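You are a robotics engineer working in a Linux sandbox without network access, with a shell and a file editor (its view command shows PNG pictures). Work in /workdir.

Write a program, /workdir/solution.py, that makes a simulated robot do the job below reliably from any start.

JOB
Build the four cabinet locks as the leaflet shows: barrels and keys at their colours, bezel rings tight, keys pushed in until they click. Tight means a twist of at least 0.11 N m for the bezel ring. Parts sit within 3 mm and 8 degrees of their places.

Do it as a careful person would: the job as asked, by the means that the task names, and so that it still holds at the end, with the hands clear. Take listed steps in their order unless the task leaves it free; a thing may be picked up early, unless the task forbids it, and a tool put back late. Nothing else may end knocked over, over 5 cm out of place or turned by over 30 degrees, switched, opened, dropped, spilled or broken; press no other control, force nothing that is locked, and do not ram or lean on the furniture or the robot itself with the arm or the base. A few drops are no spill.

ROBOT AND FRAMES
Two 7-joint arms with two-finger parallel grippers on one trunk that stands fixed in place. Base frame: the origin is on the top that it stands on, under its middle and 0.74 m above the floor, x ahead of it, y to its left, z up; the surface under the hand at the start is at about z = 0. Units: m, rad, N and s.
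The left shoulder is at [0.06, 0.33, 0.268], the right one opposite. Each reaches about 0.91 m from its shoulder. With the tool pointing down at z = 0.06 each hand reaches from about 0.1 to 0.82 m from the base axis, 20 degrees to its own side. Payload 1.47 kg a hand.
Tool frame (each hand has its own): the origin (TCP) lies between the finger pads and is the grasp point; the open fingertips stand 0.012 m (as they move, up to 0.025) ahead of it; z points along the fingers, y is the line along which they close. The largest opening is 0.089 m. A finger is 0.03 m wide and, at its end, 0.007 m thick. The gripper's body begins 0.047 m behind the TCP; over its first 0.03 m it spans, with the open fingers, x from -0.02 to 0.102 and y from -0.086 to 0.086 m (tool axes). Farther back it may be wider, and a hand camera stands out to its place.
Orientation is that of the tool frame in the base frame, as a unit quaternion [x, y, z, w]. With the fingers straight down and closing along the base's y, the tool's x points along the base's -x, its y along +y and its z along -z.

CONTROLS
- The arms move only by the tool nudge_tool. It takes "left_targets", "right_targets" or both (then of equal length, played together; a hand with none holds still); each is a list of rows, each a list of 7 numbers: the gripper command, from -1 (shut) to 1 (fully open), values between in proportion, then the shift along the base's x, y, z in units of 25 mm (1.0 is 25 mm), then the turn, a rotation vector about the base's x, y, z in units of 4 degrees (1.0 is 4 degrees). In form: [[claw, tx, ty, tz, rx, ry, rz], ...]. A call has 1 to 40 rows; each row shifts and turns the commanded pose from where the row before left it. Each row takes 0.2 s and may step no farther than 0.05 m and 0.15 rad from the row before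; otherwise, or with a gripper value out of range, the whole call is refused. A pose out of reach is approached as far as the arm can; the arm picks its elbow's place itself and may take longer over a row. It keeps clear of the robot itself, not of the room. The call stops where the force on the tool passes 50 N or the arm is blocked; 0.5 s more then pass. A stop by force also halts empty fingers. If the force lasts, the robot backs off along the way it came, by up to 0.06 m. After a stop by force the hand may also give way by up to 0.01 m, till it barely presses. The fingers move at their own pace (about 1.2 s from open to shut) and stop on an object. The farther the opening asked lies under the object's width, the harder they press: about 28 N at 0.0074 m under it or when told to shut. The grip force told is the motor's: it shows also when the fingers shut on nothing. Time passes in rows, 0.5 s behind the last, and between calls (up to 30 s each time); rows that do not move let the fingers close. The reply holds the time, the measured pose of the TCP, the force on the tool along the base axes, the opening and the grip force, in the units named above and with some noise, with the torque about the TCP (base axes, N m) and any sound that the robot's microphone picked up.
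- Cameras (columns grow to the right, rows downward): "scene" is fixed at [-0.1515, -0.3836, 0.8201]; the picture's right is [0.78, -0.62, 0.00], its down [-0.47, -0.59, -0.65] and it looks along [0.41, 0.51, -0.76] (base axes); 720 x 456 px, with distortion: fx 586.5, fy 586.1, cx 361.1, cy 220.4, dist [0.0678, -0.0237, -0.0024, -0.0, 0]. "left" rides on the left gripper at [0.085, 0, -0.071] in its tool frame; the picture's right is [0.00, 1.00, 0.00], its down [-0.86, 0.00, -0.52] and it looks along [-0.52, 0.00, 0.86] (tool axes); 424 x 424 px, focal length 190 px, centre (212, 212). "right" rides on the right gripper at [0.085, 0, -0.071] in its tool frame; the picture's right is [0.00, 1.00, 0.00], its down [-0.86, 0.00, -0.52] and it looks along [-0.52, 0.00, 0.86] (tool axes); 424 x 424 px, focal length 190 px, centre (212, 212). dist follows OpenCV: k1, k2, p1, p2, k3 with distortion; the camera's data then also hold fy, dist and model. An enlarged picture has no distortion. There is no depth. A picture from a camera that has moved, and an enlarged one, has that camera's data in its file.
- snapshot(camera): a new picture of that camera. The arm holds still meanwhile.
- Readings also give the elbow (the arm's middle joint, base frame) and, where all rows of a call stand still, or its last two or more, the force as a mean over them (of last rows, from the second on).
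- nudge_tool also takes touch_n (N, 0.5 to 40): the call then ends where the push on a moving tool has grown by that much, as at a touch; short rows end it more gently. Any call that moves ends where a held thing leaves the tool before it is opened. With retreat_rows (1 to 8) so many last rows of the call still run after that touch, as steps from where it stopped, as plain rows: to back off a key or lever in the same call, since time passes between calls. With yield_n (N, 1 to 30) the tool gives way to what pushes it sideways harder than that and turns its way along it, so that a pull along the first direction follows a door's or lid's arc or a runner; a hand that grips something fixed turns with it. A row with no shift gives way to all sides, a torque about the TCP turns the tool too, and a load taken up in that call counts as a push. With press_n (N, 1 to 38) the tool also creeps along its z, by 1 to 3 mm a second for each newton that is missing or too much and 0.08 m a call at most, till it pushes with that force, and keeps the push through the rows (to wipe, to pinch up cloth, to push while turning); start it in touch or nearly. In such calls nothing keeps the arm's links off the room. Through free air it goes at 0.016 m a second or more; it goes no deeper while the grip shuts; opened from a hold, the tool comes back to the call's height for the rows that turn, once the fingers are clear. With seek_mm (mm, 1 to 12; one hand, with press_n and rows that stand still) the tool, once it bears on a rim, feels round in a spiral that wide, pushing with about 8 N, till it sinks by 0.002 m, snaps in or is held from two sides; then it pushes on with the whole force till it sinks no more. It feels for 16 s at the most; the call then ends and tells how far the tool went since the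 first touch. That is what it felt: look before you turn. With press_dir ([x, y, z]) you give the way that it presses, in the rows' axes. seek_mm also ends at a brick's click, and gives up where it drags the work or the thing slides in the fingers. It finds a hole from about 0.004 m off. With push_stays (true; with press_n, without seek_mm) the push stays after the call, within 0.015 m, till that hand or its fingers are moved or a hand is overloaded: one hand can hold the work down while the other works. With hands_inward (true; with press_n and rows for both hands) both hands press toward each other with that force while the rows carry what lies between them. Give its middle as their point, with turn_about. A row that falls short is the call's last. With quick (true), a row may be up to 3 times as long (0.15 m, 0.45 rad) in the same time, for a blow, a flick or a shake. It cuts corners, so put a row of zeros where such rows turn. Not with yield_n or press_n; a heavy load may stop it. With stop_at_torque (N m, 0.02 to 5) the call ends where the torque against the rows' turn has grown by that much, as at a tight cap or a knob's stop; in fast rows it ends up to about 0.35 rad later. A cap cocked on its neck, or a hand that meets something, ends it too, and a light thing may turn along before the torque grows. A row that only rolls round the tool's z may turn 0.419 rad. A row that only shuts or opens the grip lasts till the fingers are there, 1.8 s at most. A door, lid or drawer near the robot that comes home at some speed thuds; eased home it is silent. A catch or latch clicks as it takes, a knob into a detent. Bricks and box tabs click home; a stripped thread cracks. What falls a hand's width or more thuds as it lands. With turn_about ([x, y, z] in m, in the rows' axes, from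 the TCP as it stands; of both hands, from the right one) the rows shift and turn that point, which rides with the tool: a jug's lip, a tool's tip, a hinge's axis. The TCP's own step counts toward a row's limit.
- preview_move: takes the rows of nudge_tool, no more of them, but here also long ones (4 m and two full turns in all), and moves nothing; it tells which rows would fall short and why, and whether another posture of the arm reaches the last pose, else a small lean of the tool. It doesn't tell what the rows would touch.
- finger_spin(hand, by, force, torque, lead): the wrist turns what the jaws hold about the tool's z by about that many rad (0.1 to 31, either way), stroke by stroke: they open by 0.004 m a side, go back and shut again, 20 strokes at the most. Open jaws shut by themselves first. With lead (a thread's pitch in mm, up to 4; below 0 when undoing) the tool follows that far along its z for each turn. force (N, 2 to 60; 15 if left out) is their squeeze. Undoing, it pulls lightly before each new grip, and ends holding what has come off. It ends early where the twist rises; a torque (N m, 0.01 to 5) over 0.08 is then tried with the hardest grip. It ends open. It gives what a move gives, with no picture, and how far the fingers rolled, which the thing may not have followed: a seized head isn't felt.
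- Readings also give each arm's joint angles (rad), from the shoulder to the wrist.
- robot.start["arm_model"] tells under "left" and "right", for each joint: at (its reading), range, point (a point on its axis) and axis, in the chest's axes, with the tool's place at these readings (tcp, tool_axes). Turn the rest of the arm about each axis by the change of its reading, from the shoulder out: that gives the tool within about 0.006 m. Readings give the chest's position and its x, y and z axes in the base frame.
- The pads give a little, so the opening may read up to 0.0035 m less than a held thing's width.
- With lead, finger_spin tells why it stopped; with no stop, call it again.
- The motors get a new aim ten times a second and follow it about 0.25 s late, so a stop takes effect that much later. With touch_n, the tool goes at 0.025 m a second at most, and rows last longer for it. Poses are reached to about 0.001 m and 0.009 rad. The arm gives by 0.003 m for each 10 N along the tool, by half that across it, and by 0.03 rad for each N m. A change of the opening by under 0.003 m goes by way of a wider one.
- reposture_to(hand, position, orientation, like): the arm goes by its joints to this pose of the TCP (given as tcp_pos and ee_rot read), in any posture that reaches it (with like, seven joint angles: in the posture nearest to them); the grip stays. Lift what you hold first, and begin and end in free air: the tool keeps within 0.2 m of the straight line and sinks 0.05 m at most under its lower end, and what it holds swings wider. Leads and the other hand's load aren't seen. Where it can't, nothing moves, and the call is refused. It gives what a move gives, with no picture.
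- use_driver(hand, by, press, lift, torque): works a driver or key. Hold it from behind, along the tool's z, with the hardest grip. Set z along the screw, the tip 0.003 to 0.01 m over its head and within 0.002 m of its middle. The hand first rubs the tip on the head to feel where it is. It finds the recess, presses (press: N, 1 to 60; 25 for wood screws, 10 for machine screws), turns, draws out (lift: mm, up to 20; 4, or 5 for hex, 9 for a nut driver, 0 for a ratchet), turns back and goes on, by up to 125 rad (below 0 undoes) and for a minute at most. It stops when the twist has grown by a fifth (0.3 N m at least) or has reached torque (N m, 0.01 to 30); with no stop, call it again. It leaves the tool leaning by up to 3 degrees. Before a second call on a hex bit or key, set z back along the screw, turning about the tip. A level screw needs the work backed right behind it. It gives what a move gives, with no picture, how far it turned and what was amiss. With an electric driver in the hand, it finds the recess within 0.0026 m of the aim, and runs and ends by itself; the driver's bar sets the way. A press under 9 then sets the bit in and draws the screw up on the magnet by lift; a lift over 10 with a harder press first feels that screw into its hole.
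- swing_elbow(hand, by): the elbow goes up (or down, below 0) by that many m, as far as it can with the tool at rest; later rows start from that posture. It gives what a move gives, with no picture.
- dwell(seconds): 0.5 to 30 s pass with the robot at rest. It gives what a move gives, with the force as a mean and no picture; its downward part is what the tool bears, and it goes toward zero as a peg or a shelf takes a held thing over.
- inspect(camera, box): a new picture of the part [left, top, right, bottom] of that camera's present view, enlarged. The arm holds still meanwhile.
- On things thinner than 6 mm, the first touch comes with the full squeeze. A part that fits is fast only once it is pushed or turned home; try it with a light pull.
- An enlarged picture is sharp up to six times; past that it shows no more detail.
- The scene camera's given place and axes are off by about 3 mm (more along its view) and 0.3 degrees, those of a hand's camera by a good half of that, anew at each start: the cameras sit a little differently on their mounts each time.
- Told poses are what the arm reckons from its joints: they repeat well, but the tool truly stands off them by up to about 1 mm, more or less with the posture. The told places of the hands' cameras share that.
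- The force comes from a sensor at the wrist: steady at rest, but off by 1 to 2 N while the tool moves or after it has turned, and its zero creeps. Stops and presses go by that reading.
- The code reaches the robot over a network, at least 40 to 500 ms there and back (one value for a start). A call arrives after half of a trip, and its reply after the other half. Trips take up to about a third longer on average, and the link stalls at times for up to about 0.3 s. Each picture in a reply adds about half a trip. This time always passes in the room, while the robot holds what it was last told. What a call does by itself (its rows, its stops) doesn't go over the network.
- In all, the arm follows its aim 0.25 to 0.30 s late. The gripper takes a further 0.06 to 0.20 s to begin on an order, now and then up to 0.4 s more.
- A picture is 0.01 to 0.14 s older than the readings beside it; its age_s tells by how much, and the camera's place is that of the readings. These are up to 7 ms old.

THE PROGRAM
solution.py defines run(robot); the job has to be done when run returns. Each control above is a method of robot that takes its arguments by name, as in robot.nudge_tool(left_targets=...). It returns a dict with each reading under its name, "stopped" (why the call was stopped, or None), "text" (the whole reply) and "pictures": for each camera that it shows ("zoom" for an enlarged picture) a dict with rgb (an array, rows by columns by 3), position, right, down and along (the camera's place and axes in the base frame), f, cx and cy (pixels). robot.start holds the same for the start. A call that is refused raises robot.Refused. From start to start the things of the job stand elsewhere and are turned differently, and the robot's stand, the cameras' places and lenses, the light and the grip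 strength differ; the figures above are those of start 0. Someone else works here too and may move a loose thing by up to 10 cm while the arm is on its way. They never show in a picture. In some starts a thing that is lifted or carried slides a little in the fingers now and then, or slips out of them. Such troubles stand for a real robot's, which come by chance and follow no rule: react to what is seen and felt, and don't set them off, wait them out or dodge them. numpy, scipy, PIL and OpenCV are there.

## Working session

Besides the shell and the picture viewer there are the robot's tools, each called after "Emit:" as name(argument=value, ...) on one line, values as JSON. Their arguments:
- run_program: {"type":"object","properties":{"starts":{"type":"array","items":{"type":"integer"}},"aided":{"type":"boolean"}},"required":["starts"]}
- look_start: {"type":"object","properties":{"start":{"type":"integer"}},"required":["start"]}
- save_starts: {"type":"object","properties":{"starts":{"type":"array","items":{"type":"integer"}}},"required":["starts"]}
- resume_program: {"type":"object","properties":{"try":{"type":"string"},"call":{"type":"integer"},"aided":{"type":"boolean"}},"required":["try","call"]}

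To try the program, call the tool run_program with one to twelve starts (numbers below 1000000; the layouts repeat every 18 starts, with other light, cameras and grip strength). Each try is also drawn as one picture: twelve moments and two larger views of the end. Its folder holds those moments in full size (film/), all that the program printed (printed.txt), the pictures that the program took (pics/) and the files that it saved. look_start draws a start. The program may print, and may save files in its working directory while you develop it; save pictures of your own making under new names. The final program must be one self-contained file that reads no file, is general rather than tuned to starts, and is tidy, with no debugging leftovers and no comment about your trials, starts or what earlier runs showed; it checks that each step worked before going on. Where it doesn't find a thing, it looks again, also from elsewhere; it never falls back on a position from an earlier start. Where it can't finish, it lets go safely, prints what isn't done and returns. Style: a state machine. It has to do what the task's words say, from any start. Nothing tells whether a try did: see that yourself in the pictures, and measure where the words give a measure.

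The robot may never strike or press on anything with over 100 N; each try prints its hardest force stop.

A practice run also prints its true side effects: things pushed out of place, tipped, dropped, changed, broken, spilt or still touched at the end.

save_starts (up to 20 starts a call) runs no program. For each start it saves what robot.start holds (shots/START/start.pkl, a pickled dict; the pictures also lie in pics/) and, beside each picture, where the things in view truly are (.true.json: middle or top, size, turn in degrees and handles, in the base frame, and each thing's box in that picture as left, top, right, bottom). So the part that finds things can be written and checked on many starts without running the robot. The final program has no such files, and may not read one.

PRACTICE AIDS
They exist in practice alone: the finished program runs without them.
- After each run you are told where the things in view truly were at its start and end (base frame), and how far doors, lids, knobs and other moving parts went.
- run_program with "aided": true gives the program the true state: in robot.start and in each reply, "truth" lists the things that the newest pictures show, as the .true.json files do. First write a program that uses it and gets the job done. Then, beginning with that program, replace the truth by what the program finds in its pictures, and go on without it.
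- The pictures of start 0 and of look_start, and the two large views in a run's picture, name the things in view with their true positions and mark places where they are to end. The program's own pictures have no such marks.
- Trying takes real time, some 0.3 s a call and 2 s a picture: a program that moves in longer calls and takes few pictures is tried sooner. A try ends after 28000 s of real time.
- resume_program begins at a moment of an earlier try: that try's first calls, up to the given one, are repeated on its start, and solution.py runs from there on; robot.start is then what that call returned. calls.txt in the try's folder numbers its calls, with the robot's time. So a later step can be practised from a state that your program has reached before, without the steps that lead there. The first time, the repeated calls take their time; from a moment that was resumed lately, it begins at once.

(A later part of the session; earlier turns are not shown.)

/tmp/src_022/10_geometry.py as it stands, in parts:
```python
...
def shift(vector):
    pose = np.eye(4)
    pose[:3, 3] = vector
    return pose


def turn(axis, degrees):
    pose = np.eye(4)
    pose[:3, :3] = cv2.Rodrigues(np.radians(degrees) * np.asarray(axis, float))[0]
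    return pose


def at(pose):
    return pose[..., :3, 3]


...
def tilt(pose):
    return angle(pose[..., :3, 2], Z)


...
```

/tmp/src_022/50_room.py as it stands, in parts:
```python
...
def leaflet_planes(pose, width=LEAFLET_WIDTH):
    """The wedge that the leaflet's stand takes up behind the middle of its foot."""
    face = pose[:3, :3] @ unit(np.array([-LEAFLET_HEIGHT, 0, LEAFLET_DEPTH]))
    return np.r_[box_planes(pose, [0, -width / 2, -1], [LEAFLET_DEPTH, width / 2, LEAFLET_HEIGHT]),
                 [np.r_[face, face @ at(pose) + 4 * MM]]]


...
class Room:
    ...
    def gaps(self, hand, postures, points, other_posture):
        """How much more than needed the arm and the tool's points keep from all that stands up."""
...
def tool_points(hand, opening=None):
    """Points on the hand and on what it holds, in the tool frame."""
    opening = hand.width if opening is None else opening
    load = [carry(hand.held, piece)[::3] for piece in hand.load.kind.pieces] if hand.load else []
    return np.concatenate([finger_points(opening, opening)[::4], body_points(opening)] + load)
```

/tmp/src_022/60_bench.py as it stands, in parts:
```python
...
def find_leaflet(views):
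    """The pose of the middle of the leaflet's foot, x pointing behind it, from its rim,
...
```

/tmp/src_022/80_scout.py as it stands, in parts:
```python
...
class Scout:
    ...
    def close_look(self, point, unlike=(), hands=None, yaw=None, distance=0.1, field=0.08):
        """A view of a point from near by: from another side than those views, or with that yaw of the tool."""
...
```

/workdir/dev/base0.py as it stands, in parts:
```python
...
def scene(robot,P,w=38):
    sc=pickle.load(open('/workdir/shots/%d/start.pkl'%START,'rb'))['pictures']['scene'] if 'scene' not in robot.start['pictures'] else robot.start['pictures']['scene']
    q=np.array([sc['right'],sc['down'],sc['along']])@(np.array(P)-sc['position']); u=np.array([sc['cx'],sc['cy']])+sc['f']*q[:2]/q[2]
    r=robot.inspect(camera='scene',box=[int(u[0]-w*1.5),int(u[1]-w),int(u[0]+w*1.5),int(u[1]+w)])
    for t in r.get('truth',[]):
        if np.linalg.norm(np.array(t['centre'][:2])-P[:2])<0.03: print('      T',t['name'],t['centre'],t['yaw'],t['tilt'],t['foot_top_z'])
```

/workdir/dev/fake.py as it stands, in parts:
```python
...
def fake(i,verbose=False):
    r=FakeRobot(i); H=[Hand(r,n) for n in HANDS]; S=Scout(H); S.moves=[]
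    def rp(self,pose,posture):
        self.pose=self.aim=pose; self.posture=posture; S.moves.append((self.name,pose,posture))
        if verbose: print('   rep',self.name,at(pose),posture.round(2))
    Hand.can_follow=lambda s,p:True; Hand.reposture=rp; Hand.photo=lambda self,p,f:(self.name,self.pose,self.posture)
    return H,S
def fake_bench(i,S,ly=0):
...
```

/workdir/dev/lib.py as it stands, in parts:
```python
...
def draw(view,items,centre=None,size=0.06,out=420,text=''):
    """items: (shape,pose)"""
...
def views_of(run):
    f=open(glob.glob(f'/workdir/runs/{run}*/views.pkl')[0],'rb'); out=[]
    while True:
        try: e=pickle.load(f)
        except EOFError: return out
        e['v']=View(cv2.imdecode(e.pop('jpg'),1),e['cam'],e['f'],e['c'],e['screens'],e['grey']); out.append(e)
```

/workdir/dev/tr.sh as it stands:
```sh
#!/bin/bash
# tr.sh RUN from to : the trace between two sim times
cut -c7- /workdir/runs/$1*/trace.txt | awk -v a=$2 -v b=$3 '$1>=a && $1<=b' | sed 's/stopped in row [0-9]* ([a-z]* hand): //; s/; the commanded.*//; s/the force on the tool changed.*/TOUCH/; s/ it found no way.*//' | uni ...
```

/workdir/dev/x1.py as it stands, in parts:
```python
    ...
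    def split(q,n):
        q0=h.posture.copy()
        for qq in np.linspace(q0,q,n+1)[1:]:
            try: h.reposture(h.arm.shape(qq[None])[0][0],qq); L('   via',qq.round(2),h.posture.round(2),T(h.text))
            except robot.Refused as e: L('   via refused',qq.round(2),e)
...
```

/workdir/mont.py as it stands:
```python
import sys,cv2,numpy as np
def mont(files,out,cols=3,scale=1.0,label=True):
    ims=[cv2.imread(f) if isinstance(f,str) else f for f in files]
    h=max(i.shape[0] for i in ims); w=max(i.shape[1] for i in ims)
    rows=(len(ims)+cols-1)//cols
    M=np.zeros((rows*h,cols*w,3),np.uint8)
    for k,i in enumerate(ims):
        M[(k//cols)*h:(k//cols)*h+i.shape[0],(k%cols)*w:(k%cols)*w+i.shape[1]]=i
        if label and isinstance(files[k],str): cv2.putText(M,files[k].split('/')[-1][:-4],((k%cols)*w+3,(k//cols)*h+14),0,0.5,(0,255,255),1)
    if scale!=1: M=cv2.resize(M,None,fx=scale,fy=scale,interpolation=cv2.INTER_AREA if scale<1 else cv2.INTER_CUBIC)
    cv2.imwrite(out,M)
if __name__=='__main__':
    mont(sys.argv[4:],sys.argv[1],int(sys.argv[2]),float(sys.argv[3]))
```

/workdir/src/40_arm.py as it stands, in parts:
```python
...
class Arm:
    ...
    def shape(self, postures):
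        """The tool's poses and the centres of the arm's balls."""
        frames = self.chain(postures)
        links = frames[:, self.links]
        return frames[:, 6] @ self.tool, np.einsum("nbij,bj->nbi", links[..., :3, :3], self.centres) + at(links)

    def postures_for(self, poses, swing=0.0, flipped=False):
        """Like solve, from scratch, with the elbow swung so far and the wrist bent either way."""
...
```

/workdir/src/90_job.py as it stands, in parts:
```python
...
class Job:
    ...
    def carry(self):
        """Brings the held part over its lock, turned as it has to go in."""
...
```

View /workdir/runs/024_start118/film.png

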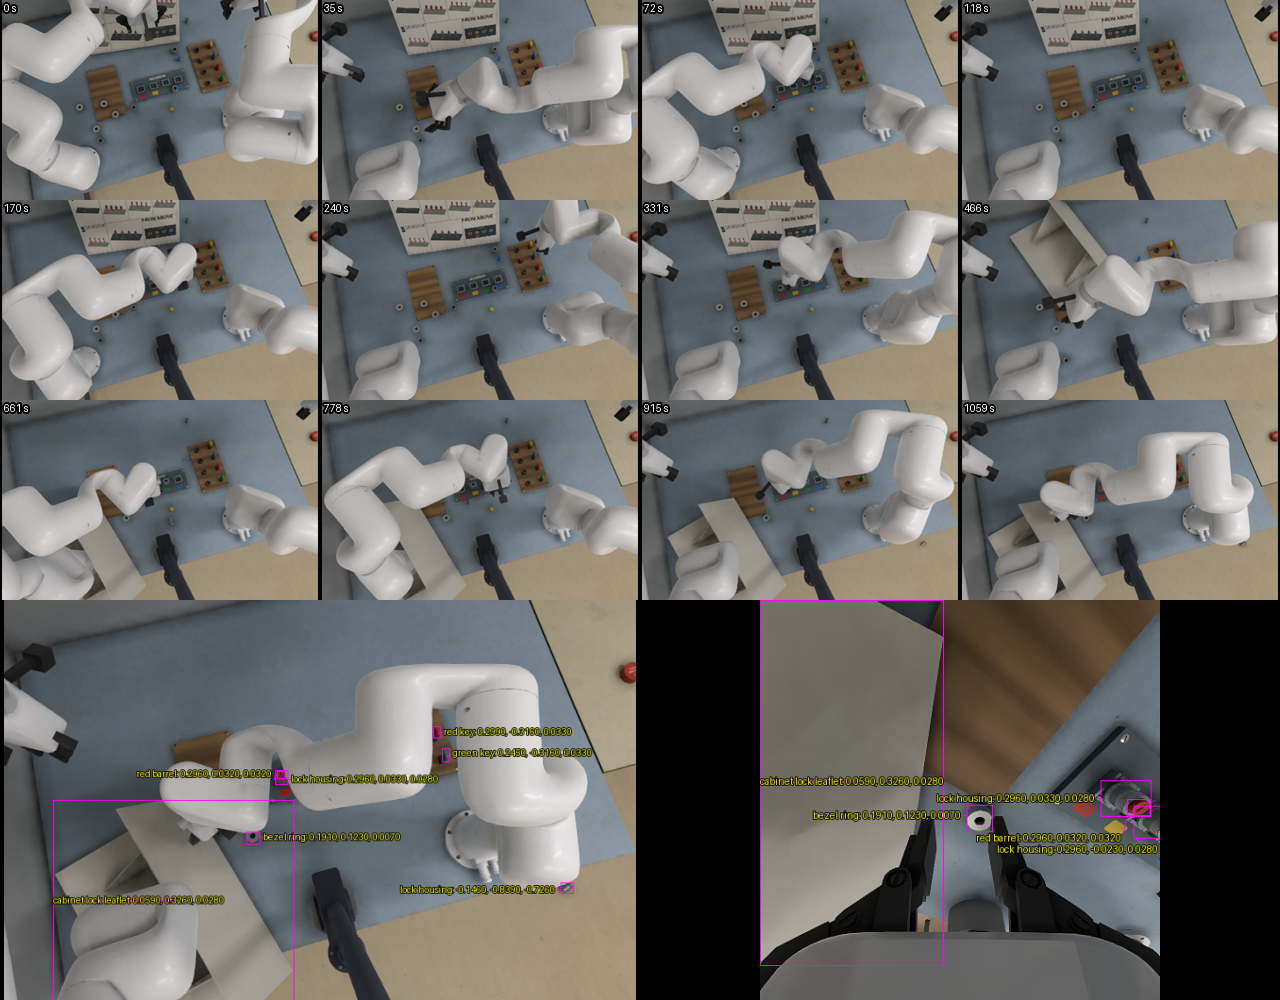

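```bash
cd /workdir && sed -n '300,322p' runs/024_start118/calls.txt | cut -c1-330; dev/tr.sh 024_start118 412 456 | cut -c1-200 | head -20; cat > /tmp/t2.py <<'E'
exec(open('/workdir/dev/lib.py').read())
E=views_of('024_start118')
S=[e for e in E if e['tag']=='survey'][:12]
l=find_leaflet([e['v'] for e in S]); print(l)
ims=[]
for e in E:
    if 295<e['n']<335: print(e['n'],e['tag'],e['hand'],e['point'],at(e['pose'])); ims.append(draw(e['v'],[],out=300,text=str(e['n'])))
cv2.imwrite('/tmp/a.png',np.hstack(ims[:6]))
E
timeout 300 python /tmp/t2.py; ls runs/024_start118/film
```

```text
300 420.3 s nudge_tool
301 421.4 s dwell
302 421.4 s inspect
303 426.9 s reposture_to
304 428.5 s nudge_tool
305 429.6 s dwell
306 429.7 s inspect
307 431.3 s nudge_tool
308 435.1 s reposture_to
309 436.2 s dwell
310 436.2 s inspect
311 439.8 s reposture_to
312 442.4 s reposture_to
313 444.2 s reposture_to
314 445.8 s reposture_to
315 446.9 s reposture_to
316 449.3 s reposture_to
317 450.8 s reposture_to
318 452.9 s reposture_to
319 454.6 s reposture_to
320 455.6 s dwell
321 455.7 s inspect
322 461.1 s reposture_to
  412   shut 0.0 F [0.0, 0.1, 0.2]
  412 MISHAP the fingers missed the housing
  412 RECOVER #296 blue housing
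  421   examined #302 [141.3, 223.7, 17.5]
  421 SEARCH #302 blue housing
 2   442   REFUSED reposture_to
  447   ! 317 reposture_to stopped (right hand): the force on the tool passed its limit at 66 N (the readings are from after the stop)
  447 MISHAP the right arm was stopped: stopped (right hand): the force on the tool passed its limit at 66 N (the readings are from after the stop)
  447 RECOVER #317 blue housing
  449   ! 318 reposture_to stopped (right hand): the force on the tool passed its limit at 65 N (the readings are from after the stop)
  449   posture off [1.32 0.32 0.   2.01 0.36 0.73 1.75] [ 0.89  0.35  0.1   1.61 -0.64  1.09  0.47]
  449 MISHAP the right arm was stopped: stopped (right hand): the force on the tool passed its limit at 65 N (the readings are from after the stop)
  449 RECOVER #318 blue housing
  451   ! 319 reposture_to stopped (right hand): the force on the tool passed its limit at 50 N (the readings are from after the stop)
  451   posture off [1.29 0.24 0.   2.   0.33 0.82 1.77] [ 0.96  0.42  0.12  1.45 -0.52  1.3   0.6 ]
  451 MISHAP the right arm was stopped: stopped (right hand): the force on the tool passed its limit at 50 N (the readings are from after the stop)
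  451 RECOVER #319 blue housing
  453   ! 320 reposture_to stopped (right hand): the held thing left the tool
  453 MISHAP the right arm was stopped: stopped (right hand): the held thing left the tool
  453 RECOVER #320 blue housing
[[ 0.9936  0.1128  0.      0.5003]
 [-0.1128  0.9936  0.      0.0072]
 [ 0.      0.      1.      0.    ]
 [ 0.      0.      0.      1.    ]]
302 recover right [0.1413 0.2237 0.0175] [0.1615 0.2072 0.114 ]
306 search right [0.1413 0.2237 0.    ] [0.1685 0.1497 0.3011]
310 search right [0.0413 0.2391 0.0152] [0.1039 0.1864 0.0728]
323 recover right [0.1413 0.2237 0.0175] [0.1612 0.2072 0.114 ]
327 search right [0.1413 0.2237 0.    ] [0.1683 0.1502 0.3012]
331 search right [0.0418 0.239  0.0159] [0.1044 0.1867 0.0728]
00_0s.png
01_35s.png
02_72s.png
03_118s.png
04_170s.png
05_240s.png
06_331s.png
07_466s.png
08_661s.png
09_778s.png
10_915s.png
11_1059s.png
```

```bash
cd /workdir && cat dev/fake.py | head -50; sed -n 1,25p dev/dry.py; ls runs/024_start118 runs/024_start118/pics | head -20; grep -c "posture off" runs/02[124]*/trace.txt | tr '\n' ' '; grep -c REFUSED runs/02[124]*/trace.txt | sed 's/.*start//; s/.trace.txt//' | tr '\n' ' '
```

```text
# kinematic stand-in for the robot, to try the planner offline
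def fake(i,verbose=False):
    r=FakeRobot(i); H=[Hand(r,n) for n in HANDS]; S=Scout(H); S.moves=[]
    def rp(self,pose,posture):
        self.pose=self.aim=pose; self.posture=posture; S.moves.append((self.name,pose,posture))
        if verbose: print('   rep',self.name,at(pose),posture.round(2))
    Hand.can_follow=lambda s,p:True; Hand.reposture=rp; Hand.photo=lambda self,p,f:(self.name,self.pose,self.posture)
    return H,S
def fake_bench(i,S,ly=0):
    T=layout(i); N=['green key','red key','blue key','yellow key']; k=[t for t in T if t['name'] in N][0]
    x=k['centre'][0]+0.051-0.054*N.index(k['name']); y=k['centre'][1]+.2645
    g=globals(); old={n:g[n] for n in('find_fixture','mark_colours','find_boards','find_leaflet')}
    g['find_fixture']=lambda v:shift([x,y,0]); g['mark_colours']=lambda v,f:list(COLOURS)
    g['find_boards']=lambda v:[raised(oblong(.228,.128,0,(x+.029,y+s*.235)),.008) for s in(-1,1)]
    LF={2:(.466,.138,0),4:(.495,-.09,7.5),7:(.497,-.11,-3.5),8:(.47,.108,-2),9:(.4825,-.208,11),12:(.51,0,0),13:(.508,.031,0),14:(.517,-.058,-6),16:(.486,-.142,0),5:(.5,-.17,0),10:(.5,0,0)}.get(i,(x+.205,y,0))
    g['find_leaflet']=lambda v:shift([LF[0],LF[1],0])@turn(Z,LF[2]); S.map_bench([]); g.update(old)
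    return T
exec(open('/workdir/dev/lib.py').read()); exec(open('/workdir/dev/fake.py').read())
def glide(self,t,*a,**k):
    q,ok=self.arm.solve(t[None],self.posture[None]); assert ok[0] or True
    self.pose=self.aim=t; self.posture=q[0]; self.stopped=None
Hand.glide=glide
def so(self,o): self.opening=o; self.width=o or self.width-PLAY
Hand.set_opening=so; Hand.screw=lambda *a,**k:True
def feel(self,t,*a): glide(self,t); return 0
Hand.feel=feel
sight=lambda h,p,r:(Part(*p.sort,p.pose,1),None)
def measure_load(h):
    s=angle(h.held[:3,2],at(h.mount)-at(h.held)); k=h.load.kind
    return k is KEYS or (k is HOUSINGS and 25<s<70) or (k is BARRELS and s<70)
fit_spin=lambda v,s,p,pl:(1,p)
def check(self):
    l=self.lock; l.pending=None; l.stack.append(Part(l.step.built,l.needs()[0][1],l.place(l.step.end))); self.scout.fixed.append(l.stack[-1]); self.scout.refresh(); return State.CHOOSE
Job.check=check
rel=Job.release
def release(self,h):
    self.dropped=self.hand.load and Part(*self.hand.load.sort,shift(.003*Z)@self.hand.pose@self.hand.held,1); rel(self,h)
Job.release=release
rg=Job.reach_grasp
def reach_grasp(self,p):
    t0=time.time(); g,w=rg(self,p); h=inv(g)@p.pose
    if tilt(h)<179 or abs(h[0,3])>.001 or time.time()-t0>2: print('   ',p,(at(p.pose)*1000).round(),f'tilt {tilt(p.pose):.0f}',self.hand.name,f'tooltilt {180-tilt(g):.0f} pitch {np.degrees(np.arctan2(-h[0,2],-h[2,2])):.0f}',(at(h)*1000).round(1),w,f'{time.time()-t0:.1f}s')
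runs/024_start118:
calls.txt
film
film.png
pics
printed.txt
solution.py
trace.txt
views.pkl

runs/024_start118/pics:
000_left.json
000_left.png
000_right.json
000_right.png
000_scene.json
000_scene.png
005_zoom.json
005_zoom.png
008_zoom.json
runs/021_start102/trace.txt:2 runs/021_start103/trace.txt:2 runs/021_start105/trace.txt:0 runs/021_start107/trace.txt:0 runs/021_start92/trace.txt:0 runs/021_start95/trace.txt:0 runs/021_start97/trace.txt:0 runs/021_start99/trace.txt:1 runs/022_start108/trace.txt:5 runs/022_start109/trace.txt:4 runs/022_start111/trace.txt:5 runs/022_start114/trace.txt:0 runs/022_start118/trace.txt:0 runs/022_start119/trace.txt:2 runs/022_start122/trace.txt:0 runs/022_start124/trace.txt:0 runs/024_start109/trace.txt:4 runs/024_start114/trace.txt:0 runs/024_start118/trace.txt:4 runs/024_start119/trace.txt:0 runs/024_start122/trace.txt:0 runs/024_start124/trace.txt:0 runs/024_start97/trace.txt:0 runs/024_start99/trace.txt:0 102:2 103:0 105:2 107:0 92:1 95:0 97:0 99:2 108:0 109:0 111:0 114:0 118:0 119:0 122:0 124:1 109:0 114:3 118:24 119:2 122:2 124:3 97:1 99:2 
```

```bash
cd /workdir && grep -h "posture off" runs/02[12]*/trace.txt | cut -c7- | head -12; cat > /tmp/t3.py <<'E'
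exec(open('/workdir/dev/lib.py').read()); exec(open('/workdir/dev/fake.py').read())
E={e['n']:e for e in views_of('024_start118') if 300<e['n']<335}
for fl in (False,True):
    H,S=fake(10,True); fake_bench(10,S); S.room.leaflet=leaflet_planes(shift([.5003,.0072,0])@turn(Z,-6.5))
    for h in H: h.width=h.opening=.03; h.posture=h.rest; h.pose=h.aim=h.rest_pose
    h=H[1]; e=E[310]; q,ok=h.arm.postures_for(e['pose'][None],0,fl); print(q,ok,tilt(e['pose']))
    if not ok[0]: continue
    h.posture=q[0]; h.pose=h.aim=e['pose']
    S.close_look(np.array([.043,.238,.0175]),[e['v']])
print(at(h.arm.shape(np.array([[0.89,0.35,0.1,1.61,-0.64,1.09,0.47]]))[0]))
E
timeout 300 python /tmp/t3.py
cat > solution.py <<'E'
def run(robot):
    s=robot.start
    print({k:s[k] for k in s if 'joint' in k or 'tcp' in k}, [x for x in s['text'].split('\n') if not x.startswith(('left_','right_','chest'))])
    print([t for t in robot.snapshot(camera='scene').get('truth',[]) if 'leaflet' in t['name']])
E
```

```text
 1299   posture off [ 0.99 -0.02  0.    2.32  0.    0.84  0.29] [ 0.47 -0.02  0.52  2.31  0.01  0.85  0.28]
 1304   posture off [ 0.99 -0.02  0.    2.32  0.    0.84 -1.45] [ 0.5  -0.02  0.5   2.32  0.01  0.84 -1.46]
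 1085   posture off [ 1.   -0.    0.    2.3   0.    0.85 -1.45] [ 0.37  0.    0.62  2.3   0.    0.85 -1.44]
 1089   posture off [ 1.   -0.    0.    2.3   0.    0.85  0.3 ] [ 0.38 -0.    0.62  2.3   0.    0.84  0.3 ]
  402   posture off [ 1.21 -0.02  0.    2.43  0.    0.74 -0.08] [ 0.72 -0.03  0.49  2.43  0.02  0.74 -0.09]
 1437   posture off [ 1.   -0.    0.    2.3   0.    0.84 -0.4 ] [ 0.47 -0.    0.54  2.3  -0.    0.84 -0.39]
 1442   posture off [ 1.   -0.    0.    2.3   0.    0.84  1.35] [ 0.47 -0.    0.53  2.3  -0.    0.84  1.35]
 1445   posture off [1.   0.01 0.   2.31 0.   0.83 1.  ] [ 0.47  0.01  0.53  2.31 -0.01  0.83  1.  ]
 1467   posture off [ 1.   -0.    0.    2.3   0.    0.84  1.  ] [ 0.48 -0.    0.52  2.3  -0.    0.85  1.  ]
 1471   posture off [ 1.   -0.    0.    2.3   0.    0.84 -0.75] [ 0.48 -0.    0.52  2.3   0.    0.84 -0.75]
  897   posture off [ 0.98 -0.01  0.    2.33  0.02  0.82 -1.12] [ 0.55 -0.02  0.43  2.33  0.03  0.82 -1.13]
  908   posture off [ 0.99 -0.01  0.    2.32 -0.    0.83 -1.1 ] [ 0.55 -0.01  0.44  2.33  0.    0.82 -1.11]
[[ 1.2062  0.3869  0.      2.2232  1.49    0.8894 -2.4717]] [ True] 125.0925081214024
   rep right [ 0.31   -0.5303  0.348 ] [-0.67 -0.53  0.    2.19  0.    1.48 -1.2 ]
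   rep right [ 0.3098 -0.5183  0.388 ] [-0.65 -0.53  0.    2.07  0.    1.6  -1.17]
   rep right [0.0751 0.1823 0.0941] [ 1.16  0.43  0.    2.2  -1.65 -0.55  0.86]
[[ 1.0005  0.8018  0.      1.8773 -1.772  -0.9767  0.5682]] [ True] 125.0925081214024
   rep right [0.1256 0.1657 0.1728] [ 0.95  0.57  0.    1.89 -1.94 -1.07  0.81]
   rep right [ 0.31   -0.5303  0.348 ] [-0.67 -0.53  0.    2.19  0.    1.48 -1.2 ]
   rep right [ 0.3098 -0.5183  0.388 ] [-0.65 -0.53  0.    2.07  0.    1.6  -1.17]
   rep right [0.0751 0.1823 0.0941] [ 1.16  0.43  0.    2.2  -1.65 -0.55  0.86]
[[0.488  0.1156 0.2591]]
```

Emit:
resume_program(try="024_start118", call=312, aided=true)

```text
start 118: the program ran to its end; ended at 443 s after 1 calls; force stops 0; side effects: none; picture: runs/025_start118/film.png
truly, at the start (base frame, m): lock housing middle [0.254, -0.109, 0.028], turned 104.0 degrees; red barrel middle [0.353, -0.257, 0.025], turned -90.0 degrees; lock housing middle [0.224, 0.082, 0.018], turned 45.0 degrees; yellow barrel middle [0.173, -0.071, 0.017], turned 103.0 degrees; lock housing middle [0.126, 0.244, 0.018], turned -117.0 degrees; green barrel middle [0.558, -0.255, 0.017], turned -155.0 degrees; lock housing middle [0.43, -0.159, 0.018], turned -21.0 degrees; blue barrel middle [0.386, -0.166, 0.017], turned -101.0 degrees; bezel ring middle [0.217, 0.164, 0.015], turned -4.0 degrees; red key middle [0.299, -0.316, 0.033], turned -90.0 degrees; bezel ring middle [0.18, 0.254, 0.007], turned 161.0 degrees; yellow key middle [0.407, -0.316, 0.033], turned -90.0 degrees; bezel ring middle [0.275, 0.2, 0.015], turned -105.0 degrees; green key middle [0.245, -0.316, 0.033], turned -90.0 degrees; bezel ring middle [0.289, 0.303, 0.007], turned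 121.0 degrees; blue key middle [0.353, -0.316, 0.033], turned -90.0 degrees
truly, at the end (base frame, m): lock housing middle [0.296, 0.032, 0.028], turned 91.0 degrees; red barrel middle [0.353, -0.257, 0.025], turned -90.0 degrees; lock housing middle [0.296, -0.024, 0.028], turned 89.0 degrees; yellow barrel middle [0.173, -0.071, 0.017], turned 103.0 degrees; lock housing middle [0.043, 0.238, 0.018], turned -123.0 degrees; green barrel middle [0.558, -0.255, 0.017], turned -155.0 degrees; lock housing middle [0.296, -0.08, 0.028], turned -90.0 degrees; blue barrel middle [0.386, -0.166, 0.017], turned -101.0 degrees; bezel ring middle [0.217, 0.164, 0.015], turned -4.0 degrees; red key middle [0.299, -0.316, 0.033], turned -90.0 degrees; bezel ring middle [0.18, 0.254, 0.007], turned 161.0 degrees; yellow key middle [0.407, -0.316, 0.033], turned -90.0 degrees; bezel ring middle [0.275, 0.2, 0.015], turned -105.0 degrees; green key middle [0.245, -0.316, 0.033], turned -90.0 degrees; bezel ring middle [0.289, 0.303, 0.007], turned 121.0 degrees; blue key middle [0.353, -0.316, 0.033], turned -90.0 degrees
{'left_tcp_pos': [0.3302, 0.3399, 0.368], 'left_joint angles': [-0.03, -0.689, -0.005, 2.231, -0.002, 1.599, -0.56], 'right_tcp_pos': [0.3094, -0.518, 0.3887], 'right_joint angles': [-0.625, -0.536, -0.016, 2.075, -0.007, 1.599, -1.164]} ['time_s: 442.4']
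[]
```

Emit:
resume_program(try="024_start118", call=314, aided=true)

```text
start 118: the program ran to its end; ended at 446 s after 1 calls; force stops 0; side effects: none; picture: runs/026_start118/film.png
truly, at the start (base frame, m): lock housing middle [0.254, -0.109, 0.028], turned 104.0 degrees; red barrel middle [0.353, -0.257, 0.025], turned -90.0 degrees; lock housing middle [0.224, 0.082, 0.018], turned 45.0 degrees; yellow barrel middle [0.173, -0.071, 0.017], turned 103.0 degrees; lock housing middle [0.126, 0.244, 0.018], turned -117.0 degrees; green barrel middle [0.558, -0.255, 0.017], turned -155.0 degrees; lock housing middle [0.43, -0.159, 0.018], turned -21.0 degrees; blue barrel middle [0.386, -0.166, 0.017], turned -101.0 degrees; bezel ring middle [0.217, 0.164, 0.015], turned -4.0 degrees; red key middle [0.299, -0.316, 0.033], turned -90.0 degrees; bezel ring middle [0.18, 0.254, 0.007], turned 161.0 degrees; yellow key middle [0.407, -0.316, 0.033], turned -90.0 degrees; bezel ring middle [0.275, 0.2, 0.015], turned -105.0 degrees; green key middle [0.245, -0.316, 0.033], turned -90.0 degrees; bezel ring middle [0.289, 0.303, 0.007], turned 121.0 degrees; blue key middle [0.353, -0.316, 0.033], turned -90.0 degrees
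truly, at the end (base frame, m): lock housing middle [0.296, 0.032, 0.028], turned 91.0 degrees; red barrel middle [0.353, -0.257, 0.025], turned -90.0 degrees; lock housing middle [0.296, -0.024, 0.028], turned 89.0 degrees; yellow barrel middle [0.173, -0.071, 0.017], turned 103.0 degrees; lock housing middle [0.043, 0.238, 0.018], turned -123.0 degrees; green barrel middle [0.558, -0.255, 0.017], turned -155.0 degrees; lock housing middle [0.296, -0.08, 0.028], turned -90.0 degrees; blue barrel middle [0.386, -0.166, 0.017], turned -101.0 degrees; bezel ring middle [0.217, 0.164, 0.015], turned -4.0 degrees; red key middle [0.299, -0.316, 0.033], turned -90.0 degrees; bezel ring middle [0.18, 0.254, 0.007], turned 161.0 degrees; yellow key middle [0.407, -0.316, 0.033], turned -90.0 degrees; bezel ring middle [0.275, 0.2, 0.015], turned -105.0 degrees; green key middle [0.245, -0.316, 0.033], turned -90.0 degrees; bezel ring middle [0.289, 0.303, 0.007], turned 121.0 degrees; blue key middle [0.353, -0.316, 0.033], turned -90.0 degrees
{'left_tcp_pos': [0.33, 0.3403, 0.368], 'left_joint angles': [-0.03, -0.689, -0.005, 2.232, -0.002, 1.599, -0.56], 'right_tcp_pos': [0.5552, 0.0145, 0.2396], 'right_joint angles': [0.579, 0.11, -0.019, 2.159, -1.086, 0.176, 0.169]} ['time_s: 445.6']
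[]
```

```bash
cd /workdir && cat > /tmp/t4.py <<'E'
exec(open('/workdir/dev/lib.py').read()); exec(open('/workdir/dev/fake.py').read())
H,S=fake(10,True); fake_bench(10,S); S.room.leaflet=P=leaflet_planes(shift([.5003,.0072,0])@turn(Z,-6.5))
h=H[1]; h.width=.03; pts=tool_points(h)
Q=np.linspace([-0.65,-0.53,0,2.07,0,1.6,-1.17],[1.16,0.43,0,2.2,-1.65,-0.55,0.86],19)
T=h.arm.shape(Q)[0]
for q,t,g in zip(Q,T,S.room.gaps(h,Q,pts,H[0].rest)):
    s=carry(t,pts); d=(s@P[:,:3].T-P[:,3]).max(1); print(q.round(2),at(t).round(3),round(g,3),d.min().round(3),s[d.argmin()].round(3))
print(P)
E
timeout 100 python /tmp/t4.py
```

```text
[-0.65 -0.53  0.    2.07  0.    1.6  -1.17] [ 0.31  -0.52   0.389] 0.103 0.285 [ 0.407 -0.478  0.444]
[-0.55 -0.48  0.    2.08 -0.09  1.48 -1.06] [ 0.345 -0.531  0.379] 0.092 0.262 [ 0.425 -0.453  0.426]
[-0.45 -0.42  0.    2.08 -0.18  1.36 -0.94] [ 0.385 -0.533  0.371] 0.088 0.243 [ 0.462 -0.444  0.434]
[-0.35 -0.37  0.    2.09 -0.27  1.24 -0.83] [ 0.429 -0.525  0.364] 0.094 0.216 [ 0.498 -0.421  0.444]
[-0.25 -0.32  0.    2.1  -0.37  1.12 -0.72] [ 0.474 -0.505  0.357] 0.113 0.184 [ 0.533 -0.392  0.433]
[-0.15 -0.26  0.    2.11 -0.46  1.   -0.61] [ 0.519 -0.473  0.35 ] 0.124 0.148 [ 0.567 -0.357  0.412]
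[-0.05 -0.21  0.    2.11 -0.55  0.88 -0.49] [ 0.559 -0.428  0.342] 0.093 0.108 [ 0.605 -0.321  0.374]
[ 0.05 -0.16  0.    2.12 -0.64  0.76 -0.38] [ 0.593 -0.371  0.332] 0.075 0.098 [ 0.604 -0.281  0.364]
[ 0.15 -0.1   0.    2.13 -0.73  0.64 -0.27] [ 0.616 -0.303  0.32 ] 0.049 0.064 [ 0.612 -0.281  0.317]
[ 0.26 -0.05  0.    2.13 -0.82  0.52 -0.16] [ 0.626 -0.227  0.304] 0.01 0.025 [ 0.639 -0.211  0.276]
[ 0.36  0.    0.    2.14 -0.92  0.41 -0.04] [ 0.62  -0.146  0.286] 0.008 0.023 [ 0.655 -0.145  0.286]
[ 0.46  0.06  0.    2.15 -1.01  0.29  0.07] [ 0.597 -0.064  0.265] 0.02 0.035 [ 0.627 -0.083  0.257]
[ 0.56  0.11  0.    2.16 -1.1   0.17  0.18] [0.556 0.014 0.241] 0.044 0.059 [0.589 0.001 0.232]
[ 0.66  0.16  0.    2.16 -1.19  0.05  0.3 ] [0.499 0.084 0.216] 0.08 0.095 [0.532 0.076 0.204]
[ 0.76  0.22  0.    2.17 -1.28 -0.07  0.41] [0.426 0.14  0.189] 0.092 0.143 [0.46  0.139 0.175]
[ 0.86  0.27  0.    2.18 -1.38 -0.19  0.52] [0.343 0.18  0.162] 0.071 0.198 [0.374 0.185 0.145]
[ 0.96  0.32  0.    2.19 -1.47 -0.31  0.63] [0.253 0.201 0.137] 0.065 0.26 [0.28  0.211 0.116]
[ 1.06  0.38  0.    2.19 -1.56 -0.43  0.75] [0.161 0.201 0.114] 0.008 0.312 [0.236 0.182 0.148]
[ 1.16  0.43  0.    2.2  -1.65 -0.55  0.86] [0.073 0.183 0.095] -0.001 0.361 [0.157 0.141 0.13 ]
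[[ 0.9936 -0.1132  0.      0.6863]
 [ 0.1132  0.9936  0.      0.2738]
 [ 0.      0.      1.      0.266 ]
 [-0.9936  0.1132 -0.     -0.4963]
 [-0.1132 -0.9936 -0.      0.1462]
 [-0.     -0.     -1.      1.    ]
 [-0.8085  0.0921  0.5812 -0.3998]]
```

```bash
cd /workdir && python -c "
import cv2,glob,numpy as np
a=[cv2.imread(sorted(glob.glob(f'runs/{r}_start118/pics/*scene.png'))[-1]) for r in ('025','026')]
cv2.imwrite('/tmp/a.png',cv2.resize(np.hstack(a),None,fx=.7,fy=.7,interpolation=cv2.INTER_AREA))"
```

```text
(no output)
```

View /tmp/a.png

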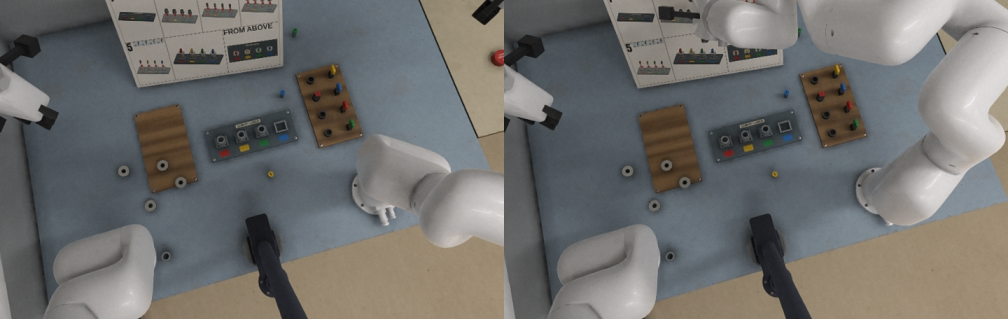

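```bash
cd /workdir && cat >> /tmp/t3.py <<'E'
n,p,q=S.moves[-1]; a=h.arm
Q=np.linspace([0.56,0.11,0,2.16,-1.1,0.17,0.18],q,7); T=a.shape(Q)[0]; T[-1]=p
W=[(at(t).tolist(),Rotation.from_matrix(t[:3,:3]).as_quat().tolist(),x.tolist()) for t,x in zip(T,Q)]
open('/workdir/solution.py','w').write(f'''W={W}
def run(robot):
    for p,o,q in W[3:]:
        try:
            r=robot.reposture_to(hand='right',position=p,orientation=o,like=q)
            print([round(x,2) for x in q],r['right_joint angles'],r['right_tcp_pos'],[x for x in r['text'].split('\\n') if not x.startswith(('left_','right_','chest'))])
        except robot.Refused as e: print('refused',[round(x,2) for x in q],e)
''')
E
timeout 200 python /tmp/t3.py >/dev/null
```

```text
(no output)
```

Emit:
resume_program(try="024_start118", call=314, aided=true)

```text
start 118: the program ran to its end; ended at 450 s after 4 calls; force stops 0; side effects: none; picture: runs/027_start118/film.png
truly, at the start (base frame, m): lock housing middle [0.254, -0.109, 0.028], turned 104.0 degrees; red barrel middle [0.353, -0.257, 0.025], turned -90.0 degrees; lock housing middle [0.224, 0.082, 0.018], turned 45.0 degrees; yellow barrel middle [0.173, -0.071, 0.017], turned 103.0 degrees; lock housing middle [0.126, 0.244, 0.018], turned -117.0 degrees; green barrel middle [0.558, -0.255, 0.017], turned -155.0 degrees; lock housing middle [0.43, -0.159, 0.018], turned -21.0 degrees; blue barrel middle [0.386, -0.166, 0.017], turned -101.0 degrees; bezel ring middle [0.217, 0.164, 0.015], turned -4.0 degrees; red key middle [0.299, -0.316, 0.033], turned -90.0 degrees; bezel ring middle [0.18, 0.254, 0.007], turned 161.0 degrees; yellow key middle [0.407, -0.316, 0.033], turned -90.0 degrees; bezel ring middle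 [0.275, 0.2, 0.015], turned -105.0 degrees; green key middle [0.245, -0.316, 0.033], turned -90.0 degrees; bezel ring middle [0.289, 0.303, 0.007], turned 121.0 degrees; blue key middle [0.353, -0.316, 0.033], turned -90.0 degrees
truly, at the end (base frame, m): lock housing middle [0.296, 0.032, 0.028], turned 91.0 degrees; lock housing middle [0.296, -0.024, 0.028], turned 89.0 degrees; yellow barrel middle [0.173, -0.071, 0.017], turned 103.0 degrees; lock housing middle [0.043, 0.238, 0.018], turned -123.0 degrees; green barrel middle [0.558, -0.255, 0.017], turned -155.0 degrees; bezel ring middle [0.217, 0.164, 0.015], turned -4.0 degrees; red key middle [0.299, -0.316, 0.033], turned -90.0 degrees; bezel ring middle [0.18, 0.254, 0.007], turned 161.0 degrees; bezel ring middle [0.275, 0.2, 0.015], turned -105.0 degrees; bezel ring middle [0.289, 0.303, 0.007], turned 121.0 degrees; blue key middle [0.353, -0.316, 0.033], turned -90.0 degrees
[0.86, 0.27, 0.0, 2.18, -1.38, -0.19, 0.52] [0.867, 0.271, -0.012, 2.189, -1.337, -0.194, 0.478] [0.3444, 0.1787, 0.1608] ['time_s: 447.6']
[0.96, 0.32, 0.0, 2.19, -1.47, -0.31, 0.63] [0.925, 0.321, 0.033, 2.206, -1.414, -0.305, 0.569] [0.2547, 0.1993, 0.1359] ['time_s: 449.4']
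[1.06, 0.38, 0.0, 2.19, -1.56, -0.43, 0.75] [1.025, 0.374, 0.035, 2.203, -1.548, -0.414, 0.724] [0.1631, 0.2005, 0.1132] ['time_s: 450.4']
refused [1.16, 0.43, 0.0, 2.2, -1.65, -0.55, 0.86] it found no way there; nothing moved
```

```bash
cd /workdir
cat > dev/ev.sh <<'E'
#!/bin/bash
grep -E "DROPPED|TRUE|MISHAP|SET_ASIDE|Error|heard: [^s]|note|END" /workdir/runs/$1/trace.txt | awk '/DROPPED|MISHAP/{p=1} p' | cut -c7-150 | sed 's/; the commanded.*//; s/  */ /g; s/ is no longer in the fingers/ gone/; s/ yaw [-0-9.]*//' | grep -v " gone" | sed 's/#[0-9]* //' | uniq -f1 -c | sed 's/^ *1  / /' | tr '\n' '|' | cut -c1-${2:-2500}; echo
E
chmod +x dev/ev.sh; for s in 97 99 109 114; do echo "== $s"; dev/ev.sh 024_start$s 2000; done
```

```text
== 97
 305 DROPPED housing insert| 312 TRUE lock housing [0.291, -0.073, 0.029] 64 -83.0| 328 note housing [291.7, -72.9, 29.5] tilt 65.1 0.45| 348 TRUE lock housing [0.285, -0.073, 0.1] 64 -83.0| 348 SET_ASIDE green housing| 377 note housing [410.5, -159.7, 17.5] tilt 0.0 0.85| 385 MISHAP the fingers missed the housing| 413 note housing [466.2, -79.0, 17.5] tilt 0.0 0.77| 597 DROPPED green barrel carry| 604 TRUE green barrel [0.476, -0.315, 0.014] 49 -130.0| 610 note green barrel [475.7, -315.0, 13.7] tilt 47.3 0.72| 610 MISHAP no hand can reach the green barrel| 628 note green barrel [475.6, -315.2, 13.6] tilt 47.7 0.74| 628 MISHAP no hand can reach the green barrel| 646 note green barrel [475.6, -315.2, 13.6] tilt 47.9 0.75| 646 MISHAP no hand can reach the green barrel| 664 note green barrel [475.4, -314.9, 13.6] tilt 48.3 0.77| 664 MISHAP no hand can reach the green barrel| 682 note green barrel [475.4, -315.0, 13.6] tilt 48.1 0.76| 682 MISHAP no hand can reach the green barrel| 700 note green barrel [475.5, -315.0, 13.6] tilt 47.8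 0.75| 700 MISHAP no hand can reach the green barrel| 720 note green barrel [475.6, -314.9, 13.6] tilt 48.1 0.75| 720 MISHAP no hand can reach the green barrel| 754 DROPPED blue barrel insert| 1343 DROPPED bezel ring carry| 1354 note bezel ring [450.2, 14.6, 6.5] tilt 0.0 0.87| 1529 DROPPED yellow key carry| 1535 TRUE yellow key [0.391, -0.398, 0.012] 112 89.0| 1552 note yellow key [390.8, -411.4, 7.2] tilt 110.1 0.56| 1568 TRUE yellow key [0.393, -0.405, 0.083] 112 90.0| 1568 SET_ASIDE yellow yellow key| 1569 MISHAP no hand can reach a free spot| 1573 TRUE yellow key [0.393, -0.405, 0.134] 112 90.0| 1573 SET_ASIDE yellow yellow key| 1575 TRUE yellow key [0.393, -0.405, 0.135] 112 90.0| 1575 MISHAP no hand can reach a free spot| 1576 SET_ASIDE yellow yellow key| 1577 MISHAP no hand can reach a free spot| 1579 SET_ASIDE yellow yellow key| 1580 MISHAP no hand can reach a free spot| 1581 SET_ASIDE yellow yellow key| 1582 MISHAP no hand can rea

== 99
 455 DROPPED housing carry| 466 note housing [537.9, 145.0, 17.5] tilt 0.0 0.79| 641 DROPPED green barrel insert| 648 TRUE green barrel [0.295, -0.083, 0.052] 22 93.0| 663 note green barrel [295.4, -82.1, 53.0] tilt 22.6 0.58| 687 DROPPED blue barrel insert| 1120 TRUE green barrel [0.282, -0.106, 0.121] 22 93.0| 1531 DROPPED red key carry| 1537 TRUE red key [0.294, -0.349, 0.011] 90 112.0| 1552 note red key [282.9, -341.1, 11.6] tilt 92.0 0.52| 1552 MISHAP no hand can reach the red key| 1580 note red key [282.9, -341.2, 11.5] tilt 92.4 0.53| 1580 MISHAP no hand can reach the red key| 1611 note red key [282.8, -341.3, 11.4] tilt 93.5 0.51| 1611 MISHAP no hand can reach the red key| 1639 note red key [282.9, -341.2, 11.6] tilt 91.0 0.51| 1639 MISHAP no hand can reach the red key| 1669 note red key [282.9, -341.2, 11.5] tilt 90.8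 0.52| 1669 MISHAP no hand can reach the red key| 1696 note red key [283.0, -341.2, 11.5] tilt 92.8 0.52| 1696 MISHAP no hand can reach the red key| 1726 note red key [282.8, -341.1, 11.4] tilt 91.4 0.51| 1726 MISHAP no hand can reach the red key| 1860 END mishaps 11 cpu 314 MB 292 [3, 4, 4, 1]|

== 109
 359 DROPPED housing carry| 370 note housing [457.3, 128.9, 17.5] tilt 0.0 0.78| 444 DROPPED yellow barrel carry| 455 note yellow barrel [185.2, -161.4, 17.0] tilt 0.0 0.80| 560 DROPPED blue barrel insert| 1407 DROPPED yellow key insert| 1412 TRUE yellow key [0.307, 0.026, 0.063] 37 -94.0| 1990 END mishaps 4 cpu 257 MB 290 [4, 3, 4, 1]|

== 114
 384 DROPPED housing insert| 392 TRUE lock housing [0.291, -0.102, 0.031] 133 -73.0| 964 TRUE lock housing [0.276, -0.107, 0.024] 103 -86.0| 1420 note housing [276.7, -107.0, 25.3] tilt 105.8 0.42| 1442 SET_ASIDE blue blue barrel| 1463 note blue barrel [210.2, -79.7, 17.0] tilt 0.0 0.83| 1485 TRUE lock housing [0.241, -0.112, 0.094] 103 -86.0| 1485 SET_ASIDE blue housing| 1502 TRUE lock housing [0.37, -0.103, 0.014] 90 -90.0| 1518 note housing [370.0, -102.8, 14.0] tilt 90.0 0.59| 1544 TRUE lock housing [0.335, -0.103, 0.084] 90 -90.0| 1544 SET_ASIDE blue housing| 1586 note housing [449.7, 21.1, 17.5] tilt 0.0 0.82| 1643 DROPPED red barrel carry| 1651 TRUE red barrel [0.399, -0.134, 0.007] 88 43.0| 1671 note red barrel [398.4, -133.6, 7.8] tilt 82.3 0.65| 1692 TRUE red barrel [0.378, -0.15, 0.077] 88 35.0| 1692 SET_ASIDE red red barrel| 1726 note red barrel [428.1, -58.3, 17.0] tilt 0.0 0.82| 1860 DROPPED green barrel insert| 2625 DROPPED bezel ring insert| 2654 MISHAP the blue lock does not look as it was left| 2657 SET_ASIDE blue bezel ring| 2678 note bezel ring [370.8, -80.2, 6.5] tilt 0.0 0.91| 2699 MISHAP the blue lock does not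 look as it was left| 2701 SET_ASIDE blue bezel ring| 2722 note bezel ring [370.8, -100.3, 6.5] tilt 0.0 0.91| 3025 DROPPED yellow key insert| 3048 note yellow key [300.8, -24.4, 80.7] tilt 0.0 0.41| 3140 END mishaps 7 cpu 522 MB 292 [4, 4, 1, 1]|
```

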